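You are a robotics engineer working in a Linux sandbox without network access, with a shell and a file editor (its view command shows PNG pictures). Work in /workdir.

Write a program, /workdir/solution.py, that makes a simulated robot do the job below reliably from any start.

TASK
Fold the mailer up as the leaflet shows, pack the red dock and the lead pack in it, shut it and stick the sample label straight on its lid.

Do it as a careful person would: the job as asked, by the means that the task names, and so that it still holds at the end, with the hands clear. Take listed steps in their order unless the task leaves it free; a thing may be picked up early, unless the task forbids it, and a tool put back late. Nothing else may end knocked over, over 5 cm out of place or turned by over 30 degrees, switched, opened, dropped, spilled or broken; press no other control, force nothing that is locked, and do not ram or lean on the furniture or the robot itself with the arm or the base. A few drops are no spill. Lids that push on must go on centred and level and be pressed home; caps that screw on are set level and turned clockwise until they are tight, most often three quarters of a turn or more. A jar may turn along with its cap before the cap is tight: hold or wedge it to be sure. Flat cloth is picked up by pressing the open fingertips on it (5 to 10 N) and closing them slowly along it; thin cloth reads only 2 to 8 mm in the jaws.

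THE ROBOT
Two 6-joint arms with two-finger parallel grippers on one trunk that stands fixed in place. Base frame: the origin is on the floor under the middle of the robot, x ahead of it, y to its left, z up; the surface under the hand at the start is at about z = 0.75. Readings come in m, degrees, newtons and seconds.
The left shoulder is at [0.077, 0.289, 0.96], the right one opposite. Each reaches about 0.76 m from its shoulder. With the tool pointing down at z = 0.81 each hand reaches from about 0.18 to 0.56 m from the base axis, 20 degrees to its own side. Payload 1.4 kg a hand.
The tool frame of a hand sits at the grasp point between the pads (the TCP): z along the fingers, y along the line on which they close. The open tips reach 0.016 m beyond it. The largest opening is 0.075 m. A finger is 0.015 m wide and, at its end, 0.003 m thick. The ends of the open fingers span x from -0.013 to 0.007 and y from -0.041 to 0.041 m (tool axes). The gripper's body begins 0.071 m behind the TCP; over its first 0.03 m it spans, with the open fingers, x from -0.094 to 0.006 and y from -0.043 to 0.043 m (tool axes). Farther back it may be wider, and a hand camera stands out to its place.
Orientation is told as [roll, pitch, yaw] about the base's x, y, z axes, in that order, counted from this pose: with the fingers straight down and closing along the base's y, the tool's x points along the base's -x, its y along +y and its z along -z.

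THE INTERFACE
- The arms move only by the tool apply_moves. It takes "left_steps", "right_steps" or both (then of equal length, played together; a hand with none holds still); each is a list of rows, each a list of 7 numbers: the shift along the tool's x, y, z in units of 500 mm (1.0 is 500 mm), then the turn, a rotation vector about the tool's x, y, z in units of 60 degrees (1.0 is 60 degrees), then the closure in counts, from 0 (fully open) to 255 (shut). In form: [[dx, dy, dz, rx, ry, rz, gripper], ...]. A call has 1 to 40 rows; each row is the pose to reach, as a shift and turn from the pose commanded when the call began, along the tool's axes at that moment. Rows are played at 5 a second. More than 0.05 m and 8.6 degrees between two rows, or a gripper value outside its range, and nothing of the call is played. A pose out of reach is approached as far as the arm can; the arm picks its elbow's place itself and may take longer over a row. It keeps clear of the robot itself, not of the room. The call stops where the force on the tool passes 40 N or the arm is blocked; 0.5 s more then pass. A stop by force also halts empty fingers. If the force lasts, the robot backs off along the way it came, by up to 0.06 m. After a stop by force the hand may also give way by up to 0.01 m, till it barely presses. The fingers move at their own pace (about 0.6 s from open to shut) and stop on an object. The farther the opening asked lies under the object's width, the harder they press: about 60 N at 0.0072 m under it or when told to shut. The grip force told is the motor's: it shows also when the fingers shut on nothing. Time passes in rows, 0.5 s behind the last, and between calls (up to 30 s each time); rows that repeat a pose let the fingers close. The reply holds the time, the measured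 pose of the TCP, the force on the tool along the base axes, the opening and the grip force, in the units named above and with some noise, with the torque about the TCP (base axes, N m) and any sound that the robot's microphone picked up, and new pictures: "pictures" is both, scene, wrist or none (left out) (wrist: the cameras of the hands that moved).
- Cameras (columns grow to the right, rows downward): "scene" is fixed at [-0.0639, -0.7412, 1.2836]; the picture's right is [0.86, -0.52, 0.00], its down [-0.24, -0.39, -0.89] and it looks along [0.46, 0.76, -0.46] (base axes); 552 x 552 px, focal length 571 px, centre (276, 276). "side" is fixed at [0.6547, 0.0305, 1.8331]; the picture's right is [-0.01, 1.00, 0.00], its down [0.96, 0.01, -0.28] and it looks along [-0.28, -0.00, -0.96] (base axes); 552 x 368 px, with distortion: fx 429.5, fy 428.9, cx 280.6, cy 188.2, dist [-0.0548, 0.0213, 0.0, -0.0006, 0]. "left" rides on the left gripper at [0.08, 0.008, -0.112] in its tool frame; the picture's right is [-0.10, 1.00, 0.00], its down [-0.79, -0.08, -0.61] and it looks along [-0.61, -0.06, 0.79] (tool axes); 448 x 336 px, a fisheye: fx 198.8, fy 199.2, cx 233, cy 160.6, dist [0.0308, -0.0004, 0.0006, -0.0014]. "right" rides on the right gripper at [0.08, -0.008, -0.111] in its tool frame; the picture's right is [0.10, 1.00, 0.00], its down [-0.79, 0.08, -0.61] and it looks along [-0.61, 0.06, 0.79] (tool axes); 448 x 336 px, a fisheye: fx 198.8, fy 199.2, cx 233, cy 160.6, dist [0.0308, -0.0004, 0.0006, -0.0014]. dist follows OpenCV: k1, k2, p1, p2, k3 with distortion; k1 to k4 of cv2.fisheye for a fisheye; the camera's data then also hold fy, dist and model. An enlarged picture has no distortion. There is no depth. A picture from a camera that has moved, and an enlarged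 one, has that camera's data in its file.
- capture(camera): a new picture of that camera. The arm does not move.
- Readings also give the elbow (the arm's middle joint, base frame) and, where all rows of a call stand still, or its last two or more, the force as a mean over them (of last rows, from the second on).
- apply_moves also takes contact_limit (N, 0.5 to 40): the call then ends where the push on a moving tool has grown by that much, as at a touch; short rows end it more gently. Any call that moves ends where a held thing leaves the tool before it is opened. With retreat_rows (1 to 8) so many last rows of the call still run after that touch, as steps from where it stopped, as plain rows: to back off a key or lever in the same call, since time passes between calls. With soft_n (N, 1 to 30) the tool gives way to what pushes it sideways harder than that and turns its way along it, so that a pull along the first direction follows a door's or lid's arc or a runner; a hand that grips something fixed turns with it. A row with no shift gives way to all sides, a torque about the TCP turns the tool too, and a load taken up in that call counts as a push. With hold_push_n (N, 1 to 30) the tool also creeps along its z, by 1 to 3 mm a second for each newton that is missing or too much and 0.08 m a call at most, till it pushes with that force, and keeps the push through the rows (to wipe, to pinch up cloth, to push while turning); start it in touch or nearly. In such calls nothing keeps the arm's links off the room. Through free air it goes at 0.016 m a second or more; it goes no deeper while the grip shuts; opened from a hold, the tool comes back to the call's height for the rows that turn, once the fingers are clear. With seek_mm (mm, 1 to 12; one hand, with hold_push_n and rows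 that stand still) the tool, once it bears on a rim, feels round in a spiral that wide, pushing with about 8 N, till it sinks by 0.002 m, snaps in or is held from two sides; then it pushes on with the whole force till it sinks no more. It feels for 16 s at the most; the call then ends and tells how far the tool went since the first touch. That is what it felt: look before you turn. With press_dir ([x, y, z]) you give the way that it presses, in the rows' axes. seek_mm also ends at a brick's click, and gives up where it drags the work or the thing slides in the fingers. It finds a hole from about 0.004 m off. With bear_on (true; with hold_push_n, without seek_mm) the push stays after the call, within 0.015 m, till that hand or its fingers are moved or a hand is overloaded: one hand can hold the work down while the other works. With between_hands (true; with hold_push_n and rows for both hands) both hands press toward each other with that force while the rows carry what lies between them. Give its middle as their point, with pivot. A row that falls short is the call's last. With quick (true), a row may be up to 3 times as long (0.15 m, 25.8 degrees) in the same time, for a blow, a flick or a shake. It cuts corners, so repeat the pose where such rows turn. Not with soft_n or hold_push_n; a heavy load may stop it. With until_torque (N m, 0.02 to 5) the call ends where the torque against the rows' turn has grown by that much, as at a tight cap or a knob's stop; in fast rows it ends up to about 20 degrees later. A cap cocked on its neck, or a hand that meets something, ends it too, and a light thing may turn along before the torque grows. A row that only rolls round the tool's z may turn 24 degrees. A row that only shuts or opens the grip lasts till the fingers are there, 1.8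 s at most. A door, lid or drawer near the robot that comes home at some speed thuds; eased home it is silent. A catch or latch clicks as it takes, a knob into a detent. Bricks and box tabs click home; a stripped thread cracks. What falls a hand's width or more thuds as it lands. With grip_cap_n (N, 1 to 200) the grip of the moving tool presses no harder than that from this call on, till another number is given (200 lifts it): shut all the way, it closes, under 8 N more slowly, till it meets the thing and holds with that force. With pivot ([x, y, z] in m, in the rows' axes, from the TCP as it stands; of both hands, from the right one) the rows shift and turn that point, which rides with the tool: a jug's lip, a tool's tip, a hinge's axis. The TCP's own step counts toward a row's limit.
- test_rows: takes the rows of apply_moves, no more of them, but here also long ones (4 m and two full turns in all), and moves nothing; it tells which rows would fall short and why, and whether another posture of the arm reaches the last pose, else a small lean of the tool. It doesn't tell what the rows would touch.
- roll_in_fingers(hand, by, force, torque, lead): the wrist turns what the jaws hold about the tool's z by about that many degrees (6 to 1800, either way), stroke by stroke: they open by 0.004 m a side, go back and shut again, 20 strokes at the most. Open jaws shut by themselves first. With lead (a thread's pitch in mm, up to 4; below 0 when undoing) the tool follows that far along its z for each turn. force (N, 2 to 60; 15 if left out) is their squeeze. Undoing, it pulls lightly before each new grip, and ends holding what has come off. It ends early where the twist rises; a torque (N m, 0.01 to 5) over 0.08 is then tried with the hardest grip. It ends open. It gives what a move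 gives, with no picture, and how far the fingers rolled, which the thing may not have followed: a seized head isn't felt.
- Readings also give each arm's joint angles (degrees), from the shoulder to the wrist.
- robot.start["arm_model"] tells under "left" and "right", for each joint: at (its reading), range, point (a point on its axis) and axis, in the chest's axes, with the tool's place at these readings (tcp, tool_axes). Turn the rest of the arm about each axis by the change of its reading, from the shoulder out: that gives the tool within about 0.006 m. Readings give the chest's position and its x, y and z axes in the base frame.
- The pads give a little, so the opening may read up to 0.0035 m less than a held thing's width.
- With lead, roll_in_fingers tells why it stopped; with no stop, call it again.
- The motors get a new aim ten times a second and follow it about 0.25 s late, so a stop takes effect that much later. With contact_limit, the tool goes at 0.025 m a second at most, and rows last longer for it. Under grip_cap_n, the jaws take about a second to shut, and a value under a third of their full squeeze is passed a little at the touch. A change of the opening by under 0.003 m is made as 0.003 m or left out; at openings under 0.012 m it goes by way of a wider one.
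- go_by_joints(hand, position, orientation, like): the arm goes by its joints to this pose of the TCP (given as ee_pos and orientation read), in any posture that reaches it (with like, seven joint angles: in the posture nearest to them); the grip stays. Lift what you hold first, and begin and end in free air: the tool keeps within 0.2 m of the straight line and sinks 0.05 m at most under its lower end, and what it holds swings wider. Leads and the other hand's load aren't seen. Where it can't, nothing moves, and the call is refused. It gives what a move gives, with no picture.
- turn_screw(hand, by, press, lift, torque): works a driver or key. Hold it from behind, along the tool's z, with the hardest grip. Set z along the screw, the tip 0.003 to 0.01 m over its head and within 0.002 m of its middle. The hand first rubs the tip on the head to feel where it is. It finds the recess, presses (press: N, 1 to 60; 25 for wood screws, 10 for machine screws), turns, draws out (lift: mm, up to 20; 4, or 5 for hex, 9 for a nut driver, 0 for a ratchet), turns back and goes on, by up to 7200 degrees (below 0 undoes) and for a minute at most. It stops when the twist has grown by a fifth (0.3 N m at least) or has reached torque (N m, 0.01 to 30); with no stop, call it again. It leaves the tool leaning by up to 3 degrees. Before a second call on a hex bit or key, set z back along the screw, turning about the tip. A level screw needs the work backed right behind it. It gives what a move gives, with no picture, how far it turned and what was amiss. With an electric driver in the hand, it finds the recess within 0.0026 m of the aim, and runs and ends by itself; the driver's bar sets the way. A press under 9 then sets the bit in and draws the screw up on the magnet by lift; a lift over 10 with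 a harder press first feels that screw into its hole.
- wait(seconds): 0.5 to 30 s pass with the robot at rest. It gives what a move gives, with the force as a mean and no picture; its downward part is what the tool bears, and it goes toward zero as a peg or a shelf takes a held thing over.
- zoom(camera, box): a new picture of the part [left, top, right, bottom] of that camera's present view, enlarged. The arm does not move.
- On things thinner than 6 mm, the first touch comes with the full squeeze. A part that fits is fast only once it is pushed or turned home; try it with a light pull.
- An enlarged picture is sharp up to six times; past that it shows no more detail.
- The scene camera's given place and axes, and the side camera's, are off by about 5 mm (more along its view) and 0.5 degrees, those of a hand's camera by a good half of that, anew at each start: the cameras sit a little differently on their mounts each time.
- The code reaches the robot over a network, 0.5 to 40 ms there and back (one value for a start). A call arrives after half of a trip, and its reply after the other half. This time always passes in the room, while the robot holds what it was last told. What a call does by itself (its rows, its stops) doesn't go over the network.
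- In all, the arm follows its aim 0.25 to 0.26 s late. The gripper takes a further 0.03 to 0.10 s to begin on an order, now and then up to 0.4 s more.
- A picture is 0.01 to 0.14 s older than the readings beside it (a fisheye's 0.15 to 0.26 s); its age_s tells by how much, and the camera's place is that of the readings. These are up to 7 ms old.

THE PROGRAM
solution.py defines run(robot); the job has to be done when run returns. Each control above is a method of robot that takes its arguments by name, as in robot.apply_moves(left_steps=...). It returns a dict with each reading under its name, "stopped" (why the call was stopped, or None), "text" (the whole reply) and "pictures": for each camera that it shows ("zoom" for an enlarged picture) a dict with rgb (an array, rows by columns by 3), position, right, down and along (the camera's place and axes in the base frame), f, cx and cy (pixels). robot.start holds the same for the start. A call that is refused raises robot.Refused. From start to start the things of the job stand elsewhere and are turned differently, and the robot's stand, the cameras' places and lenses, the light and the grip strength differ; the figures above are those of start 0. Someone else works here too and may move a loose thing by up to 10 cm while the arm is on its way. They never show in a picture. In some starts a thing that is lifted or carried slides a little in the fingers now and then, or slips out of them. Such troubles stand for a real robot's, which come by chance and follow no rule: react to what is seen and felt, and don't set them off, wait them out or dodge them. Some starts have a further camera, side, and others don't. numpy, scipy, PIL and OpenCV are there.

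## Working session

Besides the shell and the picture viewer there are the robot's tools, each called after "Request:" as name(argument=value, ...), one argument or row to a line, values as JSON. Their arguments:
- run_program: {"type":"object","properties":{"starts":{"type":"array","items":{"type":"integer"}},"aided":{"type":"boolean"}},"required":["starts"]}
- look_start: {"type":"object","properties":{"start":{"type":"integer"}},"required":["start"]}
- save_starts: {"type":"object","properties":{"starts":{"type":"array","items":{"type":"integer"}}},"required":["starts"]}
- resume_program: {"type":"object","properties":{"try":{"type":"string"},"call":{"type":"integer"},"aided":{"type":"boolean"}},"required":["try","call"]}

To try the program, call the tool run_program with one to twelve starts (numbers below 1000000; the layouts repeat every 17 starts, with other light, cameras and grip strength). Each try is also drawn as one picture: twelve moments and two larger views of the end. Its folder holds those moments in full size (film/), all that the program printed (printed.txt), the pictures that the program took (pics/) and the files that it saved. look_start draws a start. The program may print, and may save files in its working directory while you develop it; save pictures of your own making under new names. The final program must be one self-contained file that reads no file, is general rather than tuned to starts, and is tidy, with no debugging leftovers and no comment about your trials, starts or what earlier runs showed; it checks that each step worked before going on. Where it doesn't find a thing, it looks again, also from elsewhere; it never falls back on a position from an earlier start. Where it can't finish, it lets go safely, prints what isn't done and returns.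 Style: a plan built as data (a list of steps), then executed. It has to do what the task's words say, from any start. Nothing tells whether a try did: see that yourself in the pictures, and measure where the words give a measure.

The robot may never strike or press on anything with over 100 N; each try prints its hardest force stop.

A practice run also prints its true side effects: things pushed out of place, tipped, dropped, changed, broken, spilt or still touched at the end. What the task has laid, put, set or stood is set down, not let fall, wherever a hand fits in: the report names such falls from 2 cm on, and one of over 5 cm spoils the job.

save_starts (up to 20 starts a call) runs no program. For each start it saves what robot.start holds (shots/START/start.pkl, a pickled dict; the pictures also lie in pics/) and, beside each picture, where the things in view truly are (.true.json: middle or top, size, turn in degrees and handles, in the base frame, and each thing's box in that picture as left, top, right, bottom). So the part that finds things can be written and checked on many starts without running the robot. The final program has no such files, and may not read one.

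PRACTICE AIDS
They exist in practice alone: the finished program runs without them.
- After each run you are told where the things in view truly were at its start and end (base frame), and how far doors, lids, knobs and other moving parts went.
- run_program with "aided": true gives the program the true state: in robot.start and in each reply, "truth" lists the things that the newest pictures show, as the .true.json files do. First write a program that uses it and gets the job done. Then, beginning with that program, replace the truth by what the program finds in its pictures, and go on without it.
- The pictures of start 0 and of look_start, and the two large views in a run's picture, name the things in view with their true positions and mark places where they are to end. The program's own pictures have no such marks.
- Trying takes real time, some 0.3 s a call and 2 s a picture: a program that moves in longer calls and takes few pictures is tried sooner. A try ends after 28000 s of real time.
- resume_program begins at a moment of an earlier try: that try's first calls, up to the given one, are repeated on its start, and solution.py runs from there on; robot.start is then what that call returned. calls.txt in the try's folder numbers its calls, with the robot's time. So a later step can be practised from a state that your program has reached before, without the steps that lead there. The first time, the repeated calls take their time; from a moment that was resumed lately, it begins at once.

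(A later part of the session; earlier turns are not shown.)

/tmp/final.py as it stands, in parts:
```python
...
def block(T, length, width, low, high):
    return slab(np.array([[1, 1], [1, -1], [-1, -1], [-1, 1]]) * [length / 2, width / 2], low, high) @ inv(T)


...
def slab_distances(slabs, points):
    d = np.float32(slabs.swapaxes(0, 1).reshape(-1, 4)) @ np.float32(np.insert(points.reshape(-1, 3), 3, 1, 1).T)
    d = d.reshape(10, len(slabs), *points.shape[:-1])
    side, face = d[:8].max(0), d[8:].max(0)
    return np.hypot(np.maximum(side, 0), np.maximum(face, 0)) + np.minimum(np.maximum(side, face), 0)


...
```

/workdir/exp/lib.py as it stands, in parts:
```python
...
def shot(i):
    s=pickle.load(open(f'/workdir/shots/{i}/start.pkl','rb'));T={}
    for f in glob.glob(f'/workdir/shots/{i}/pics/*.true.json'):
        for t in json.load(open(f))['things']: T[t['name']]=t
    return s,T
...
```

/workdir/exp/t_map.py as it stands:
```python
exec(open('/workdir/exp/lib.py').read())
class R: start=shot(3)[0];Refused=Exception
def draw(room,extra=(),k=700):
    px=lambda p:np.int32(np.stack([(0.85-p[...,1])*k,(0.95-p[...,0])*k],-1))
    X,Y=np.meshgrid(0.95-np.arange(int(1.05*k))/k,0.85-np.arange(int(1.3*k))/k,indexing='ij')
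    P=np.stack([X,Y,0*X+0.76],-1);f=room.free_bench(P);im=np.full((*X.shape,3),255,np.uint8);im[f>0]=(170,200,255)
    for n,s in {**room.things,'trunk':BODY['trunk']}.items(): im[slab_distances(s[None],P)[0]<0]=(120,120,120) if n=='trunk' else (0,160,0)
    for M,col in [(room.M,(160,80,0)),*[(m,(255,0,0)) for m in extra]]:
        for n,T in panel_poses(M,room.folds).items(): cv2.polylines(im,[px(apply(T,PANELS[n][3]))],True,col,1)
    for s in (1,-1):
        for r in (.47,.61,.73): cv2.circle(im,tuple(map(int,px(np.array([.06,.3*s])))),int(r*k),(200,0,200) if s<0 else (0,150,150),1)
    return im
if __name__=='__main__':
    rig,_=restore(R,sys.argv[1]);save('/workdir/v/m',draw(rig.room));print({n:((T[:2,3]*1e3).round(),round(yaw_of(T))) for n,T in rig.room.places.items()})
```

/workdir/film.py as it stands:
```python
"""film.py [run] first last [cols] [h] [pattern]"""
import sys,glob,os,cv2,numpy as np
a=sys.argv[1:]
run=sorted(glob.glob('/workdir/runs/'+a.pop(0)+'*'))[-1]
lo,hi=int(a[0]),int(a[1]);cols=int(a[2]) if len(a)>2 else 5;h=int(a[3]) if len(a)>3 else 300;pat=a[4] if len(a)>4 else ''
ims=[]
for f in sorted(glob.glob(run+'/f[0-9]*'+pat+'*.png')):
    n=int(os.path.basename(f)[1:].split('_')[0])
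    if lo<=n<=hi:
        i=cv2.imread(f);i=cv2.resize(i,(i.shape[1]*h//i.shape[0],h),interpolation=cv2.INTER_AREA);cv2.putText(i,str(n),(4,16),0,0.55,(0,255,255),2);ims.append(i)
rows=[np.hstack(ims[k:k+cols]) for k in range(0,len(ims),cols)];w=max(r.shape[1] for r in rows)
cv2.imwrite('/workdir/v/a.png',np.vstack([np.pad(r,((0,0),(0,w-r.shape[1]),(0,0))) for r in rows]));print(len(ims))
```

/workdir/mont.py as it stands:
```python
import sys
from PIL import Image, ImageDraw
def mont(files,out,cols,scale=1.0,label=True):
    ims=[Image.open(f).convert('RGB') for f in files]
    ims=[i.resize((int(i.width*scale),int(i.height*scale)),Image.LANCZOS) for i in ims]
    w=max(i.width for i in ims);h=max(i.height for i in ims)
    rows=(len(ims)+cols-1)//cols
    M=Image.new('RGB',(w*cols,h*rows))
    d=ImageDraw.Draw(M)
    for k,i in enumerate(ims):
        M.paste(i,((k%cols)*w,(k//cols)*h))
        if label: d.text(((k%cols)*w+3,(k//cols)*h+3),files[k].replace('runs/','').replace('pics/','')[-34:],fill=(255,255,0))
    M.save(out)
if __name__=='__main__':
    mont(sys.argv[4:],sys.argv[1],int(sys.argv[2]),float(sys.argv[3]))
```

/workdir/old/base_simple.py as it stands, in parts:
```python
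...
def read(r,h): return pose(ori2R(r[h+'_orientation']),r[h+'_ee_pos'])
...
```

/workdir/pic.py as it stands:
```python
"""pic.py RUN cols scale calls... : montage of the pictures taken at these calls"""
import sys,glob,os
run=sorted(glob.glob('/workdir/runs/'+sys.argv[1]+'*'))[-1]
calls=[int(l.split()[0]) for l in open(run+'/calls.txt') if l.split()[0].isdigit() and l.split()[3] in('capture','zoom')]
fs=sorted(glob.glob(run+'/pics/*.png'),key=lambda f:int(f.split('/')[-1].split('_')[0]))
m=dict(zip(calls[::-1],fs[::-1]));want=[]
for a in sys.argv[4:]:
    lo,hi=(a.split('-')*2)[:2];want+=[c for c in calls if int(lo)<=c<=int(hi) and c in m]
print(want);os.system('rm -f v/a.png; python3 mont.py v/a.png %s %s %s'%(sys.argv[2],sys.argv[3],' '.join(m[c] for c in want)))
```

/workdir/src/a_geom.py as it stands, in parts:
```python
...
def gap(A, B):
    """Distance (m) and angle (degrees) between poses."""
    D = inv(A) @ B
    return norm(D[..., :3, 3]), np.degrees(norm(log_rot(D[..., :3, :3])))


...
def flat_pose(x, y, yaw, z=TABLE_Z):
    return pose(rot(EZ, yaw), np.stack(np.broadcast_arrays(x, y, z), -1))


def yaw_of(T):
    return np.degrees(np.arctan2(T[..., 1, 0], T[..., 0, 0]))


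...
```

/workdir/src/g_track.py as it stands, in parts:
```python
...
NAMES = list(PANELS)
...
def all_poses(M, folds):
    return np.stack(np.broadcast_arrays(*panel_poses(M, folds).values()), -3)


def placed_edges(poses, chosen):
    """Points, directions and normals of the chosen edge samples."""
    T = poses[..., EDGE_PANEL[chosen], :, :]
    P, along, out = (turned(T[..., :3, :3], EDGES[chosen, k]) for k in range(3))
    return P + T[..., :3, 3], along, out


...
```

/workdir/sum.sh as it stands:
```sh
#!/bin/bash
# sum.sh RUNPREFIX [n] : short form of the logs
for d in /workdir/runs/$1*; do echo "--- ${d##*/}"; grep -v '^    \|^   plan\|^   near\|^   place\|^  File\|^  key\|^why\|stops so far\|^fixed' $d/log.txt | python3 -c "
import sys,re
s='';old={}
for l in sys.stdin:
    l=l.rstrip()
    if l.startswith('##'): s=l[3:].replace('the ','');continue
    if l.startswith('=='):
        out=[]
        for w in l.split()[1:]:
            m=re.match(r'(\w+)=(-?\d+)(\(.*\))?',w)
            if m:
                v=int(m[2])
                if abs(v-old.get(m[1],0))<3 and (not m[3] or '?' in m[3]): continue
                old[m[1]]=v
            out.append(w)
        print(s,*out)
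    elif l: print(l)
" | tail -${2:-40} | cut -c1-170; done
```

Request:
resume_program(
  try="100_start110",
  call=455,
  aided=true,
)

```text
start 110: the program ran to its end; ended at 851 s after 3 calls; force stops 0; side effects: none; picture: runs/104_start110/film.png
truly, at the start (base frame, m): mailer middle [0.282, -0.112, 0.751], turned -110.0 degrees; red dock middle [0.355, -0.444, 0.778], turned 68.0 degrees; mailer inside top [0.285, -0.113, 0.752], turned -110.0 degrees; lead pack middle [0.271, -0.404, 0.764], turned 62.0 degrees; sample label middle [0.439, 0.223, 0.825], turned -112.0 degrees; mailer left front ear middle [0.239, 0.01, 0.751], turned to -0.0 degrees (shut 90.0, open 0.0); mailer left outer wall middle [0.32, -0.005, 0.751], turned to -0.0 degrees (shut 90.0, open 0.0); mailer left wall top middle [0.331, 0.027, 0.751], turned to -0.0 degrees (shut 90.0, open 0.0); sample tray middle [0.315, -0.424, 0.756], turned 65.0 degrees; mailer front wall middle [0.204, -0.084, 0.751], turned to 0.0 degrees (shut 90.0, open 0.0); mailer left inner wall middle [0.342, 0.059, 0.751], turned to -0.0 degrees (shut 90.0, open 0.0); mailer right inner wall middle [0.221, -0.282, 0.751], turned to -0.0 degrees (shut 90.0, open 0.0); mailer right back ear middle [0.324, -0.234, 0.751], turned to 0.0 degrees (shut 90.0, open 0.0); mailer right wall top middle [0.232, -0.25, 0.751], turned to -0.0 degrees (shut 90.0, open 0.0); mailer left back ear middle [0.392, -0.044, 0.751], turned to 0.0 degrees (shut 90.0, open 0.0); mailer right lid wing middle [0.405, -0.258, 0.751], turned to 0.0 degrees (shut 90.0, open 0.0)
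truly, at the end (base frame, m): mailer middle [0.398, -0.044, 0.751], turned -89.0 degrees; red dock middle [0.355, -0.444, 0.778], turned 68.0 degrees; mailer inside top [0.402, -0.044, 0.752], turned -89.0 degrees; lead pack middle [0.271, -0.404, 0.764], turned 62.0 degrees; sample label middle [0.439, 0.223, 0.825], turned -112.0 degrees; sample tray middle [0.315, -0.424, 0.756], turned 65.0 degrees; mailer right inner wall middle [0.402, -0.225, 0.752], turned to 0.6 degrees (shut 90.0, open 0.0); mailer right front ear middle [0.371, -0.124, 0.781], turned to 86.1 degrees (shut 90.0, open 0.0); mailer right wall top middle [0.401, -0.191, 0.752], turned to 0.4 degrees (shut 90.0, open 0.0); mailer right outer wall middle [0.4, -0.157, 0.751], turned to 0.5 degrees (shut 90.0, open 0.0); mailer right back ear middle [0.438, -0.119, 0.786], turned to 94.9 degrees (shut 90.0, open 0.0); label feeder middle [0.479, 0.207, 0.787], turned -112.0 degrees; mailer right lid wing middle [0.513, -0.133, 0.841], turned to 35.9 degrees (shut 90.0, open 0.0); mailer front wall middle [0.347, -0.045, 0.783], turned to 89.7 degrees (shut 90.0, open 0.0); mailer left wall top middle [0.395, 0.083, 0.798], turned to 39.9 degrees (shut 90.0, open 0.0); mailer left inner wall middle [0.395, 0.054, 0.813], turned to 72.1 degrees (shut 90.0, open 0.0)
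truly, parts that move: mailer left front ear turns from 90 (shut) to 0 (open) degrees: -0 at the start, -0 to -0 on the way, -0 at the end; mailer left outer wall turns from 90 (shut) to 0 (open) degrees: -0 at the start, -0 to -0 on the way, -0 at the end; mailer left wall top turns from 90 (shut) to 0 (open) degrees: -0 at the start, -0 to 39.9 on the way, 39.9 at the end; mailer front wall turns from 90 (shut) to 0 (open) degrees: 0 at the start, 0 to 89.7 on the way, 89.7 at the end; mailer left inner wall turns from 90 (shut) to 0 (open) degrees: -0 at the start, -0 to 72.1 on the way, 72.1 at the end; mailer right inner wall turns from 90 (shut) to 0 (open) degrees: -0 at the start, -0 to 0.6 on the way, 0.6 at the end; mailer right back ear turns from 90 (shut) to 0 (open) degrees: 0 at the start, 0 to 94.9 on the way, 94.9 at the end; mailer right wall top turns from 90 (shut) to 0 (open) degrees: -0 at the start, -0 to 0.4 on the way, 0.4 at the end
```

```bash
cd /workdir; cat runs/104_start110/log.txt | tail -3
```

```text
    raise Trouble('a move fell short: %s' % (reply['stopped'] or 'out of reach'))
<run_path>.Trouble: a move fell short: out of reach
```

Request:
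resume_program(
  try="100_start110",
  call=454,
  aided=true,
)

```text
start 110: the program ran to its end; ended at 888 s after 47 calls; force stops 0; side effects: none; picture: runs/105_start110/film.png
truly, at the start (base frame, m): mailer middle [0.282, -0.112, 0.751], turned -110.0 degrees; red dock middle [0.355, -0.444, 0.778], turned 68.0 degrees; mailer inside top [0.285, -0.113, 0.752], turned -110.0 degrees; lead pack middle [0.271, -0.404, 0.764], turned 62.0 degrees; sample label middle [0.439, 0.223, 0.825], turned -112.0 degrees; mailer left front ear middle [0.239, 0.01, 0.751], turned to -0.0 degrees (shut 90.0, open 0.0); mailer left outer wall middle [0.32, -0.005, 0.751], turned to -0.0 degrees (shut 90.0, open 0.0); mailer left wall top middle [0.331, 0.027, 0.751], turned to -0.0 degrees (shut 90.0, open 0.0); sample tray middle [0.315, -0.424, 0.756], turned 65.0 degrees; mailer front wall middle [0.204, -0.084, 0.751], turned to 0.0 degrees (shut 90.0, open 0.0); mailer left inner wall middle [0.342, 0.059, 0.751], turned to -0.0 degrees (shut 90.0, open 0.0); mailer right inner wall middle [0.221, -0.282, 0.751], turned to -0.0 degrees (shut 90.0, open 0.0); mailer right back ear middle [0.324, -0.234, 0.751], turned to 0.0 degrees (shut 90.0, open 0.0); mailer right wall top middle [0.232, -0.25, 0.751], turned to -0.0 degrees (shut 90.0, open 0.0); mailer left back ear middle [0.392, -0.044, 0.751], turned to 0.0 degrees (shut 90.0, open 0.0); mailer right lid wing middle [0.405, -0.258, 0.751], turned to 0.0 degrees (shut 90.0, open 0.0)
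truly, at the end (base frame, m): mailer middle [0.398, -0.044, 0.751], turned -89.0 degrees; red dock middle [0.355, -0.444, 0.778], turned 68.0 degrees; mailer inside top [0.402, -0.044, 0.752], turned -89.0 degrees; lead pack middle [0.271, -0.404, 0.764], turned 62.0 degrees; sample label middle [0.439, 0.223, 0.825], turned -112.0 degrees; mailer left inner wall middle [0.396, 0.052, 0.822], turned to 74.2 degrees (shut 90.0, open 0.0); mailer left wall top middle [0.395, 0.077, 0.803], turned to 22.4 degrees (shut 90.0, open 0.0); mailer left outer wall middle [0.396, 0.057, 0.776], turned to 51.4 degrees (shut 90.0, open 0.0); mailer right inner wall middle [0.402, -0.225, 0.752], turned to 0.6 degrees (shut 90.0, open 0.0); mailer left front ear middle [0.367, 0.035, 0.781], turned to 87.7 degrees (shut 90.0, open 0.0); mailer right wall top middle [0.401, -0.191, 0.752], turned to 0.4 degrees (shut 90.0, open 0.0); mailer right front ear middle [0.37, -0.129, 0.781], turned to 74.8 degrees (shut 90.0, open 0.0); mailer left back ear middle [0.436, 0.038, 0.787], turned to 82.4 degrees (shut 90.0, open 0.0); mailer right outer wall middle [0.4, -0.157, 0.751], turned to 0.4 degrees (shut 90.0, open 0.0); mailer right back ear middle [0.439, -0.12, 0.787], turned to 94.9 degrees (shut 90.0, open 0.0); mailer left lid wing middle [0.516, 0.055, 0.825], turned to -0.2 degrees (shut 90.0, open 0.0)
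truly, parts that move: mailer left front ear turns from 90 (shut) to 0 (open) degrees: -0 at the start, -27.4 to 147.2 on the way, 87.7 at the end; mailer left outer wall turns from 90 (shut) to 0 (open) degrees: -0 at the start, -0 to 91.6 on the way, 51.4 at the end; mailer left wall top turns from 90 (shut) to 0 (open) degrees: -0 at the start, -0 to 73.8 on the way, 22.4 at the end; mailer front wall turns from 90 (shut) to 0 (open) degrees: 0 at the start, 0 to 149.1 on the way, 89.6 at the end; mailer left inner wall turns from 90 (shut) to 0 (open) degrees: -0 at the start, -0 to 128.6 on the way, 74.2 at the end; mailer right inner wall turns from 90 (shut) to 0 (open) degrees: -0 at the start, -0.1 to 0.6 on the way, 0.6 at the end; mailer right back ear turns from 90 (shut) to 0 (open) degrees: 0 at the start, -22.5 to 158.9 on the way, 94.9 at the end; mailer right wall top turns from 90 (shut) to 0 (open) degrees: -0 at the start, -0.1 to 0.9 on the way, 0.4 at the end
While trying to roll in the left wall: the left hand lost its way.
```

```bash
cd /workdir && cut -c1-150 runs/105_start110/log.txt; rm -f v/a.png; python3 film.py 105_start110 0 2000 4 300
```

```text
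   find dock 0.8
   find label 2.3
   find pack 1.6
## roll in the left wall
   plan left 0 0.16 [0. 0. 0.] 0.1 [ 0.6  0.4 -0.3  0.1  0.6]
   near 0.49 [ -1.7 -12.4  -2.4] [-1.  -1.3 -0.9]
     2 @471 [ 0. -8. -4.] [0. 0.] 50/40/72 [56, 12, 102] 90/73 w 58 58
     3 @474 [ 6. -1. -5.] [ 3.9 -2.5] 70/39/68 [72, 12, 102] 90/73 w 58 58
     4 @477 [ 13. -14.  13.] [-3.7] 65/39/68 [90, 12, 102] 90/73 w 58 58
     5 @480 [ 10. -13.   9.] [-2.] 69/39/68 [90, 12, 61] 90/73 w 58 58
     6 @483 [10. -6.  4.] [-0.7] 79/38/69 [90, 12, 79] 89/73 w 52 52
     7 @486 [ 9.  2. -4.] [-0.] 90/32/74 [90, 12, 100] 89/76 w 46 46
     8 @489 [ 14.   7. -19.] [-0.8] 91/3/106 [90, 12, 125] 89/74 w 41 36
     9 @492 [ 19.  12. -32.] [-4.3] 91/1/109 [90, 32, 125] 89/74 w 40 26
TROUBLE the left hand lost its way
== @502 t888 q0.77/1 back=72 BEL=82 BER=97 front=89 FEL=91(88) FER=75 IL=65(74) lid=-55 OL=51 TL=32(22) tuck=-2 WR=42(36?) M 388 -52 0
16
```

View /workdir/v/a.png

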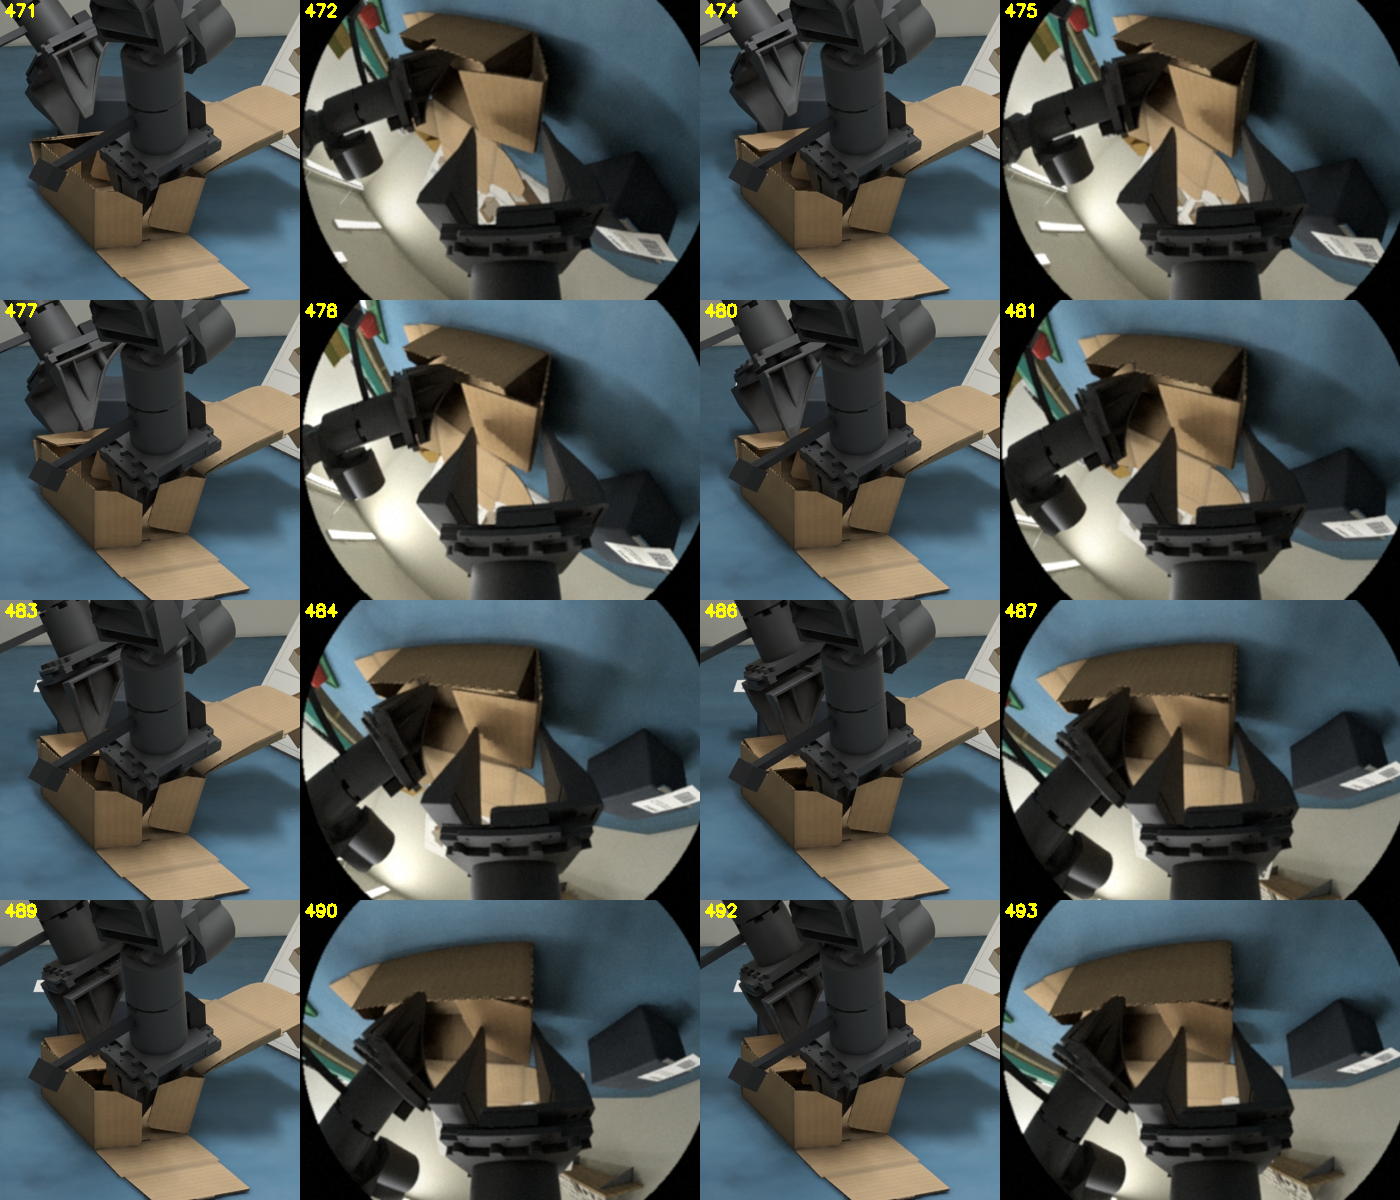

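```bash
cd /workdir && for s in 108 117; do echo ---- $s; sed -n '/## roll in the left wall/,/## kink the right/p' runs/100_start$s/log.txt | grep -v "find \|plan" | cut -c1-150 | grep -v "^     [4-9] @\|^     1[0-3] @" | head -44; done; ./sum.sh 100_start107 100 | grep -v find | head -48
```

```text
---- 108
## roll in the left wall
   place 9.8 6.5 3.85 [0.416 0.117] -13
   near 0.58 [ 0.6 -0.1  0.5] [0.3 0.5 0.1]
== @347 t620 q0.74/1 back=81 BEL=89 BER=91 front=84 FEL=89 FER=90 IL=16 lid=-53 WL=45 M 417 119 -13
## roll in the left wall
   near 0.67 [-1.  -1.1  2.5] [-0.2 -1.   0.6]
   ! 369 stopped in row 3 (left hand): the held thing left the tool; the commanded pose is now the measured one
     14 @372 [5. 4. 0.] [1.5] 90/54/126 [90, 55, 125] 82/80/44/0 w 6 2
     15 @373 [ 7.  0. -1.] [] 90/55/124 [90, 90, 90] 82/80/44/0 w 6 2
     16 @374 [ 7.  1. -3.] [] 90/56/124 [90, 90, 90] 82/80/44/0 w 6 2
     17 @375 [7. 2. 2.] [] 90/56/123 [90, 90, 90] 82/80/44/0 w 6 2
     18 @376 [14.  2. 10.] [] 90/57/122 [90, 90, 90] 82/80/44/0 w 6 2
   near 0.62 [ 2.  -1.   1.1] [0.4 0.5 0.4]
     2 @383 [-5.  4. -2.] [] 83 [92] 82/83/44/0 w 0 0
    again any 90/78/102 82/85/44/0
   near 0.57 [7.3 0.3 5.5] [1.1 3.8 0.4]
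     2 @391 [ 6.  2. -6.] [] 91 [92] 91/85/44/0 w 0 0
    again any 90/85/95 91/85/44/0
   near 0.41 [ 5.7 -1.8 -2.5] [1.1 2.4 0.5]
     2 @398 [3. 6. 4.] [] 91 [92] 91/91/44/0 w 0 0
    again any 90/86/94 91/91/44/0
   near 0.28 [ 4.7 -2.6  1.1] [0.6 1.3 0.4]
     2 @405 [10.  5. -1.] [] 91 [92] 91/91/44/0 w 0 0
    again any 90/87/94 91/91/44/0
== @413 t728 q0.72/1 back=83 BEL=90 BER=90 front=92 FEL=90 FER=88 IL=90(100) lid=-53 OL=90 TL=90(79) WL=45 M 416 123 -14
## straighten the back wall
   near 0.63 [-0.6  1.9  1.3] [0.5 0.3 0.1]
     2 @419 [5. 6. 1.] [] 91 [92] 91/91/44/0 w 0 0
== @425 t753 q0.71/1 back=92 BEL=90 BER=90 front=91 FEL=90 FER=87 IL=90(101) lid=-54 OL=93(90) TL=90(78) WL=46 M 416 120 -13
## roll in the left wall
   near 0.62 [-2.1  1.7  0.4] [ 0.1 -0.1  0.4]
     2 @430 [ 4.  1. -2.] [0.] 90/77/102 [90, 55, 125] 90/90/44/0 w 58 58
     3 @431 [3. 0. 5.] [-0.3] 90/76/103 [90, 12, 61] 89/89/44/0 w 58 58
   ! 442 heard: click
   near 0.6 [-4.5 -0.1 -3.7] [-0.3 -3.8  0.5]
     2 @447 [-1.  7.  5.] [] 91 [92] 91/87/44/0 w 0 0
    again any 90/90/90 91/87/44/0
== @455 t800 q0.68/1 back=90 BEL=90 BER=92(89) front=90 FEL=90 FER=76 IL=90 lid=-54 OL=90 TL=90 WL=45 M 418 118 -14
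## fold in the right front ear
   near 0.75 [ 2.3 -3.  -0.4] [-0.1 -0.4 -0.4]
     3 @459 [2. 5. 4.] [0.] 91 [95] 90/88/44/0 w 0 0
== @469 t828 q0.71/1 back=90 BEL=90 BER=83 front=90 FEL=90 FER=91 IL=90 lid=-55 OL=90 TL=90 WL=45 M 417 117 -15
## fold in the right back ear
   near 0.64 [ 0.6 -3.9  0. ] [-0.6 -0.4 -0.6]
---- 117
## roll in the left wall
   place 7.5 0.0 0.95 [ 0.441 -0.004] -15
   near 0.74 [-1.1 -0.2 -1.2] [ 0.4 -0.1  0.1]
== @334 t585 q0.73/1 back=82 BEL=90 BER=89 front=85 FEL=93 FER=89 IL=20 lid=-55 WL=29 M 443 -1 -15
## roll in the left wall
   near 0.75 [-0.5  3.2  4. ] [-0.3 -0.5  0.3]
     14 @359 [10.  2.  6.] [-0.5] 90/54/125 [90, 55, 125] 82/81/27/1 w 6 2
     15 @360 [11. -3.  4.] [] 90/56/124 [90, 90, 90] 82/81/27/1 w 6 2
     16 @361 [12. -2. -0.] [] 90/58/121 [90, 90, 90] 82/81/27/1 w 6 2
     17 @362 [14. -1.  1.] [] 90/64/116 [90, 90, 90] 82/81/27/1 w 6 2
     18 @363 [20. -2. 10.] [] 90/66/114 [90, 90, 90] 82/81/27/1 w 6 2
   near 0.6 [0.5 1.4 2.1] [0.6 0.1 0.2]
     2 @368 [ 1. -0.  1.] [] 82 [92] 82/82/27/1 w 0 0
    again any 90/76/104 82/82/27/1
   near 0.66 [1.  1.5 2. ] [0.8 1.  0.4]
     2 @374 [2. 5. 1.] [] 91 [92] 91/83/27/1 w 0 0
    again any 90/78/102 91/83/27/1
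   near 0.56 [0.6 1.  1.2] [0.8 0.7 0.6]
     2 @380 [5. 6. 3.] [] 83 [92] 91/83/27/1 w 0 0
    again any 90/80/101 91/83/27/1
   near 0.6 [0.3 2.7 3.7] [0.8 1.  0.7]
     2 @386 [ 8.  4. -2.] [] 91 [92] 91/83/27/1 w 0 0
    again any 90/82/99 91/83/27/1
== @394 t685 q0.72/1 back=84 BEL=90 BER=88 front=92 FEL=90 FER=89 IL=90(103) lid=-56 OL=97(90) TL=90(76) WL=29 M 442 0 -16
## roll in the left wall
   near 0.71 [-1.7  3.4  2.3] [0.  0.1 0.2]
     2 @399 [ 6.  1. -2.] [0.] 90/75/104 [90, 55, 125] 91/83/27/1 w 58 58
     3 @400 [5. 0. 6.] [-0.3] 90/74/106 [90, 12, 61] 89/83/27/1 w 58 58
   ! 409 heard: click
== @416 t719 q0.70/1 back=90 BEL=90 BER=88 front=90 FEL=90 FER=79 IL=90 lid=-57 OL=90 TL=90 WL=28 M 444 -3 -16
## fold in the right front ear
   near 0.65 [ 1.1 -1.6  0.9] [ 0.1 -0.   0.1]
     3 @420 [4. 2. 2.] [0.] 94 [97] 88/88/27/1 w 0 0
== @430 t747 q0.72/1 back=90 BEL=90 BER=88 front=90 FEL=90 FER=88 IL=90 lid=-57(-55?) OL=90 TL=90 WL=28 M 443 -3 -16
## kink the right flap
--- 100_start107
raise front wall @57 t87 q0.64/1 M 412 144 13
   ! 69 right hand out of reach, approached as far as the arm can: row 10 (row 10: the arm would meet the other arm; short by 0.014 m and 0.0 degrees)
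TROUBLE a move fell short: out of reach
raise front wall @77 t119 q0.64/1 front=47 M 411 144 13
set front wall upright @94 t159 q0.68/1 front=87 FEL=-7 FER=-6 M 412 145 13
lift a wing @107 t181 q0.70/1 M 397 112 2
lift a wing @130 t218 q0.67/1 front=84 M 380 116 2
TROUBLE the right hand lost its way
lift a wing @159 t259 q0.69/1 WR=41 M 382 117 2
raise back wall @182 t313 q0.79/1 back=81 BEL=-14 BER=-13 lid=-54(-94?) M 382 116 3
fold in left back ear @200 t346 q0.78/1 back=72 BEL=86 M 382 116 3
fold in right back ear @219 t383 q0.80/1 BER=91 M 382 113 2
fold in left front ear @239 t419 q0.78/1 back=69 front=79 FEL=89 M 382 114 2
fold in right front ear @257 t452 q0.78/1 FER=89 M 382 114 2
kink left flap @272 t477 q0.77/1 M 382 114 2
kink left flap @289 t504 q0.77/1 IL=3 M 382 114 2
kink left flap @305 t530 q0.77/1 front=76 IL=21(19) M 382 114 2
straighten front wall @316 t556 q0.81/1 front=87(92?) IL=21(19) M 383 114 2
straighten back wall @327 t581 q0.80/1 back=79(85?) IL=21(19) M 383 115 2
roll in left wall @339 t608 q0.78/1 IL=21(18) M 407 137 -10
   ! 369 stopped in row 5 (left hand): the force on the tool passed its limit at 44 N (the readings are from after the stop); the commanded pose is now the measured one
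TROUBLE a move fell short: stopped in row 5 (left hand): the force on the tool passed its limit at 44 N (the readings are from after the stop); the commanded pose is now 
roll in left wall @379 t667 q0.78/1 FER=84 IL=75 OL=53 TL=30 M 405 132 -9
straighten back wall @389 t691 q0.77/1 M 406 131 -9
   ! 413 heard: click
roll in left wall @420 t740 q0.67/1 back=90 BEL=90 front=90 IL=90 OL=90 TL=90 M 403 126 -8
fold in right front ear @434 t768 q0.71/1 FER=91 M 403 125 -9
kink right flap @453 t795 q0.73/1 IR=31 lid=-57(-54?) M 402 125 -9
roll in right wall @465 t823 q0.77/1 M 401 132 4
   ! 512 heard: click
roll in right wall @519 t890 q0.77/1 IR=90 lid=-54 OR=90 TR=90 M 399 133 5
bend tuck @529 t913 q0.75/1 WR=44(41) M 378 47 18
bend tuck @547 t953 q0.77/1 lid=-46 tuck=68(116?) M 379 47 17
bend left wing @561 t981 q0.80/1 WL=49 M 378 47 18
crease left wing @577 t1010 q0.77/1 lid=-60(-77?) WL=78 WR=44(41) M 378 45 17
crease left wing @591 t1035 q0.77/1 WL=99 M 378 46 17
crease right wing @608 t1067 q0.79/1 WR=100 M 378 45 17
place mailer for packing @626 t1087 q0.79/1 WR=100(97) M 378 45 17
   close [0.7 0.7] 0.4
   load 35.3 12.2
   load 35.3 12.6
pack pack @645 t1118 q0.78/1 WR=100(97) M 377 45 17
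   inside pack [ 10.9 -21.5] 179.0
   close [-2.7  4.5] -6.0
   load 40.3 23.7
   load 40.3 23.8
pack dock @668 t1152 q0.78/1 WR=100(97) M 377 45 17
```

```bash
cd /workdir && cat > exp/t_tray.py <<'EOF'
exec(open('/workdir/exp/lib.py').read())
for run in sys.argv[1:]:
    A=pickle.load(open('/workdir/runs/%s/auto.pkl'%run,'rb'));old={}
    for n in sorted(A):
        r=pickle.loads(A[n])[4]
        for k in('tray','feeder'):
            if k in r['places']:
                T=r['places'][k]
                if k not in old or gap(T,old[k])[0]>0.007: old[k]=T;print(run,n,k,(T[:2,3]*1e3).round(),yaw_of(T).round())
EOF
python3 exp/t_tray.py 100_start107; python3 exp/t_map.py 100_start107@94; cp v/m.png v/m1.png; python3 exp/t_map.py 100_start107@327; rm -f v/a.png; python3 mont.py v/a.png 2 0.6 v/m1.png v/m.png
```

```text
100_start107 43 tray [ 545. -130.] -96.0
100_start107 43 feeder [292. 475.] 30.0
100_start107 118 tray [ 515. -145.] 102.0
100_start107 141 tray [ 510. -150.] 105.0
{'tray': (array([ 545., -130.]), -96), 'dock': (array([ 539., -176.]), 88), 'label': (array([292., 475.]), 30), 'feeder': (array([292., 475.]), 30)}
{'tray': (array([ 510., -150.]), 105), 'dock': (array([ 522., -197.]), 108), 'label': (array([292., 476.]), 30), 'feeder': (array([292., 476.]), 30)}
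```

View /workdir/v/a.png

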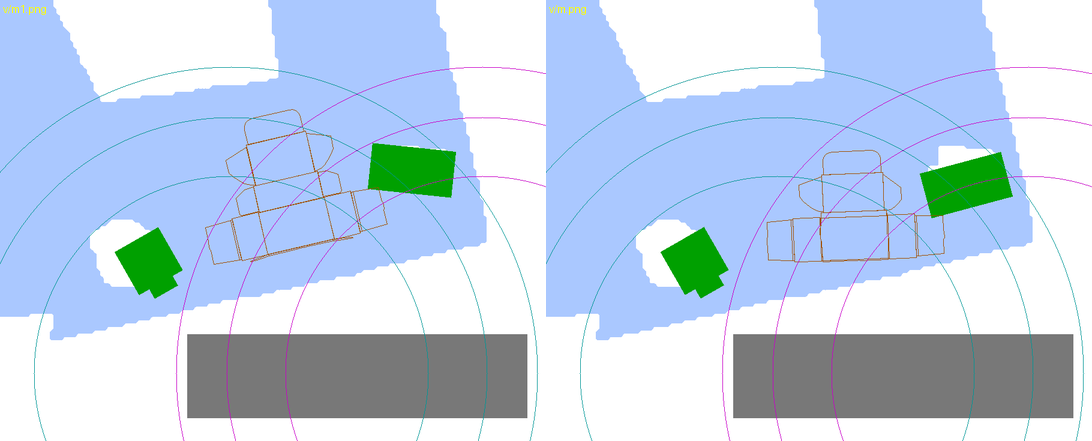

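```bash
cd /workdir && rm -f v/a.png; python3 pic.py 100_start107 4 0.6 30-42 108-117; python3 exp/t_tray.py 083_start73 081_start56; python3 - <<'EOF'
exec(open('/workdir/exp/lib.py').read())
for i in range(17):
    T=shot(i)[1]
    if 'sample tray' in T and 'mailer' in T:
        t=T['sample tray'];M=flat_pose(*T['mailer']['centre'][:2],T['mailer']['yaw']+90)
        rim=placed_edges(all_poses(M,dict.fromkeys(NAMES[1:],0.0)),slice(None))[0]
        print(i,t['size'],'gap %.0f'%(1e3*slab_distances(block(flat_pose(*t['centre'][:2],t['yaw']),*t['size'][:2],-0.1,0.1)[None],rim).min()))
EOF
```

```text
[31, 32, 34, 35, 36, 37, 39, 40, 41, 42, 109, 110, 111, 112, 114, 115, 116, 117]
083_start73 43 tray [ 545. -125.] 84.0
083_start73 43 feeder [291. 475.] 30.0
083_start73 112 tray [ 525. -140.] 96.0
083_start73 133 tray [ 515. -145.] 102.0
0 [0.11, 0.2, 0.012] gap 65
1 [0.11, 0.2, 0.012] gap 64
2 [0.11, 0.2, 0.012] gap 24
4 [0.11, 0.2, 0.012] gap 7
6 [0.11, 0.2, 0.012] gap 7
7 [0.11, 0.2, 0.012] gap 58
9 [0.11, 0.2, 0.012] gap -3
11 [0.11, 0.2, 0.012] gap 30
13 [0.11, 0.2, 0.012] gap 89
```

View /workdir/v/a.png

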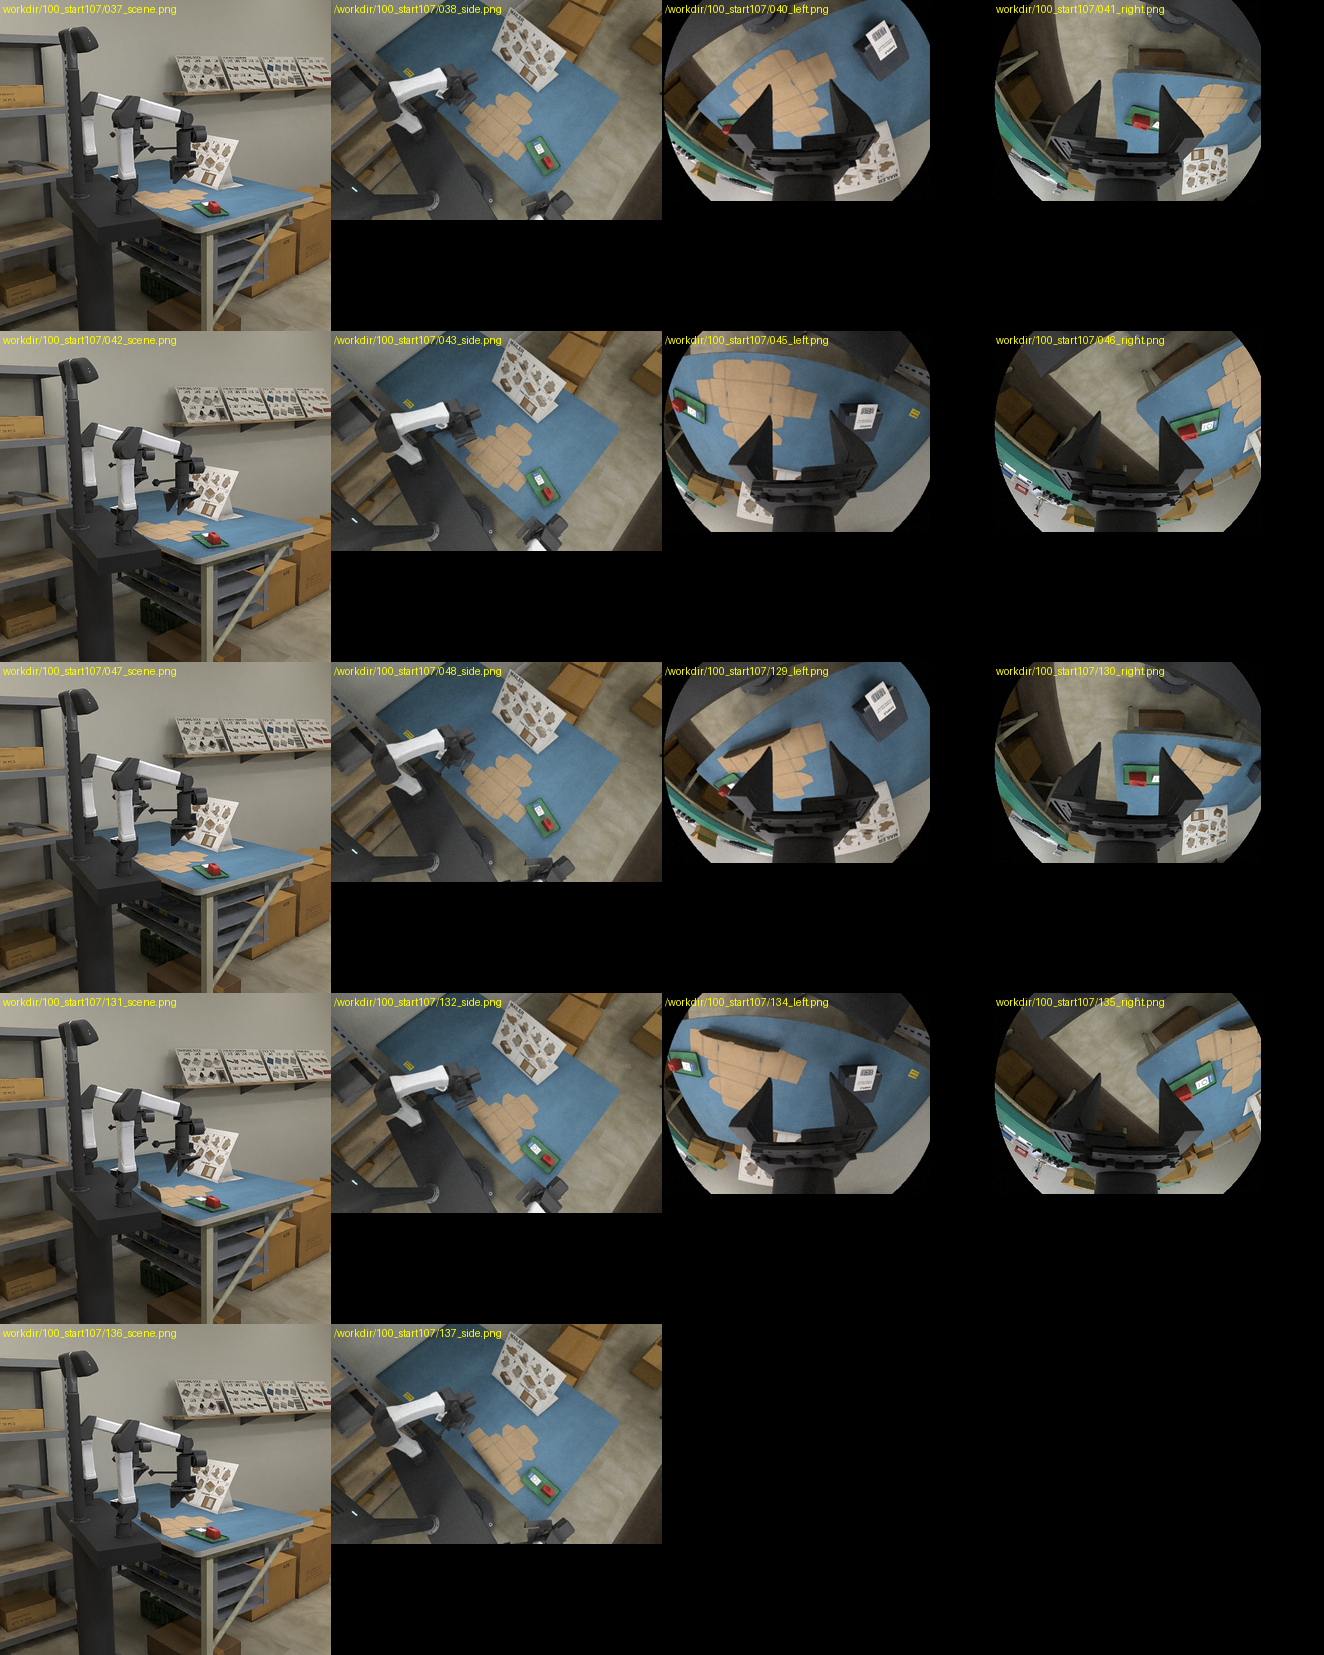

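```bash
cd /workdir && sed -n '/## lift a wing/,/## fold in the left back/p' runs/100_start117/log.txt | grep -v "find \|^    " | cut -c1-170 | head -50; echo; sed -n '/## fold in the left back/,/## fold in the right back/p' runs/100_start121/log.txt | grep -v "find \|^    " | cut -c1-170 | head -40; grep -c "no room" runs/098*/log.txt runs/089*/log.txt | grep -v ":0"
```

```text
## lift a wing
   place 1.1 6.2 3.07 [ 0.38 -0.  ] 1
   place 1.6 6.2 0.03 [0.354 0.005] 6
   plan left 0.0 [0.]
   near 0.54 [-1.9 -0.8 -1.6] [0.5 0.2 0.1]
== @138 t229 q0.67/1 front=85 M 381 3 1
## lift a wing
   place 1.6 0.0 0.03 [ 0.363 -0.021] -5
   place 1.1 0.0 0.4 [ 0.364 -0.003] 4
   plan left 0 0.1 [ 0.8  0.4  0.3  0.4 -0.2] 0.12 [ 1.1 -0.  -0.1  0.1 -0.3]
   near 0.57 [-3.3  2.7  4.5] [-0.2 -0.4 -0.2]
TROUBLE the left hand lost its way
== @168 t269 q0.67/1 front=85 WL=28 M 381 4 1
## raise the back wall
   plan left 3 0.94 [-2.1] 0.09 [-0.1  0.2  0.7  0.7  0.5]
   place 18.9 0.0 0.94 [ 0.36  -0.004] 0
why left [-2.1]
  key 0 room 0.4 ball40@[ 65. 261. 102.] strain 0.0  other 0.0
  key 1 room 0.9 ball0@[167. 107.   4.] strain 0.0  other 0.0
why right [-0.1  0.2  0.7  0.7  0.5]
TROUBLE there is no room for both hands
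== @173 t274 q0.68/1 front=85 WL=28 M 381 3 1
## raise the back wall
   plan left 3 0.94 [-2.1] 0.04 [-0.3  0.2  0.8  0.9 -0.1]
   place 19.0 0.0 0.94 [0.378 0.003] 0
why left [-2.1]
  key 0 room 0.4 ball40@[ 65. 261. 102.] strain 0.0  other 0.0
  key 1 room 0.9 ball0@[167. 107.   4.] strain 0.0  other 0.0
why right [-0.3  0.2  0.8  0.9 -0.1]
TROUBLE there is no room for both hands
== @178 t279 q0.68/1 front=85 WL=28 M 381 4 1
## raise the back wall
   plan left 3 0.92 [-2.1] 0.11 [-0.3  0.3  0.8  0.1  0.5]
   place 18.8 0.0 0.92 [0.374 0.   ] -4
why left [-2.1]
  key 0 room 0.4 ball40@[ 65. 261. 102.] strain 0.0  other 0.0
  key 1 room 0.9 ball0@[167. 107.   4.] strain 0.0  other 0.0
why right [-0.3  0.3  0.8  0.1  0.5]
TROUBLE there is no room for both hands
== @183 t286 q0.68/1 front=84 WL=28 M 381 4 1
## raise the back wall
   plan left 3 0.93 [-2.1] 0.13 [-0.   0.2  0.8  0.  -0.1]
   place 19.0 0.0 0.93 [0.372 0.007] -5
why left [-2.1]
  key 0 room 0.4 ball40@[ 65. 261. 102.] strain 0.0  other 0.0
  key 1 room 0.9 ball0@[167. 107.   4.] strain 0.0  other 0.0
why right [-0.   0.2  0.8  0.  -0.1]
TROUBLE there is no room for both hands
== @188 t291 q0.67/1 front=85 WL=28 M 381 4 1
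## raise the back wall

## fold in the left back ear
   plan left 3 0.92 [ 0.3 -1.7  1.  -0.8 -0.3 -1.5] 0.02 [ 0.9 -0.1 -0.3  0.1 -0.8]
   place 23.1 0.7 0.92 [ 0.381 -0.078] -21
why left [ 0.3 -1.7  1.  -0.8 -0.3 -1.5]
  key 2 room 0.9 ball35@[140. 139. 102.] strain 0.0  other 0.0
  key 3 room 0.8 ball51@[108. 211. 101.] strain 0.0  other 0.0
why right [ 0.9 -0.1 -0.3  0.1 -0.8]
TROUBLE there is no room for both hands
== @175 t314 q0.77/1 back=80 BEL=-14 BER=-13 front=86 lid=-54 WR=34 M 391 -35 -1
## fold in the left back ear
   plan left 3 0.91 [ 0.4 -1.7  1.1 -0.5 -0.9 -0.5] 0.38 [ 1.1  0.  -0.3 -0.1 -0.4]
   place 22.3 0.7 0.91 [ 0.336 -0.084] -14
why left [ 0.4 -1.7  1.1 -0.5 -0.9 -0.5]
  key 2 room 0.9 ball35@[140. 139. 102.] strain 0.0  other 0.0
  key 3 room 0.6 ball51@[102. 213. 103.] strain 0.0  other 0.0
  key 6 room 0.9 ball26@[ 18. 100.  55.] strain 0.0  other 0.0
  key 7 room 0.5 ball26@[ 7. 84. 49.] strain 0.0  other 0.0
  key 10 room 0.7 ball47@[-48.  51.  87.] strain 0.0  other 0.2
  key 12 room 0.4 ball26@[ 7. 80. 49.] strain 0.0  other 0.0
why right [ 1.1  0.  -0.3 -0.1 -0.4]
TROUBLE there is no room for both hands
== @180 t320 q0.77/1 back=80 BEL=-14 BER=-13 front=86 lid=-54 WR=34 M 391 -35 -1
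## fold in the left back ear
   plan left 3 0.92 [ 0.1 -1.8  1.  -0.7  0.  -0.7] 0.16 [ 0.7  0.2 -0.6 -0.2 -0.7]
   place 17.3 0.7 0.92 [ 0.43 -0.17] 12
why left [ 0.1 -1.8  1.  -0.7  0.  -0.7]
  key 2 room 0.9 ball51@[162. 182.  98.] strain 0.0  other 0.0
  key 3 room 0.9 ball51@[106. 214.  98.] strain 0.0  other 0.0
why right [ 0.7  0.2 -0.6 -0.2 -0.7]
TROUBLE there is no room for both hands
== @185 t327 q0.76/1 back=80 BEL=-14 BER=-13 front=86 lid=-54 WR=34 M 391 -35 -1
## fold in the left back ear
   plan left 3 0.95 [ 0.1 -1.8  0.9  0.2  0.  -1.3] 0.46 [ 0.9  0.1 -0.3  0.1 -0.7]
   place 8.5 0.7 0.95 [ 0.393 -0.118] 4
   plan left 0.0 [0.]
   near 0.74 [-0.1  1.8 -0.9] [ 0.3 -0.1  0.6]
== @197 t350 q0.78/1 back=79 BEL=-14 BER=-14 front=85 lid=-54 WR=35 M 391 -121 4
## fold in the left back ear
   plan left 0 0.2 [-0.3 -1.9  0.9 -0.1  0.2 -0.4] 0.0 [ 0.3  0.1 -0.2  0.   0.2]
   near 0.68 [1.9 1.5 2.8] [-0.1 -0.   0.2]
```

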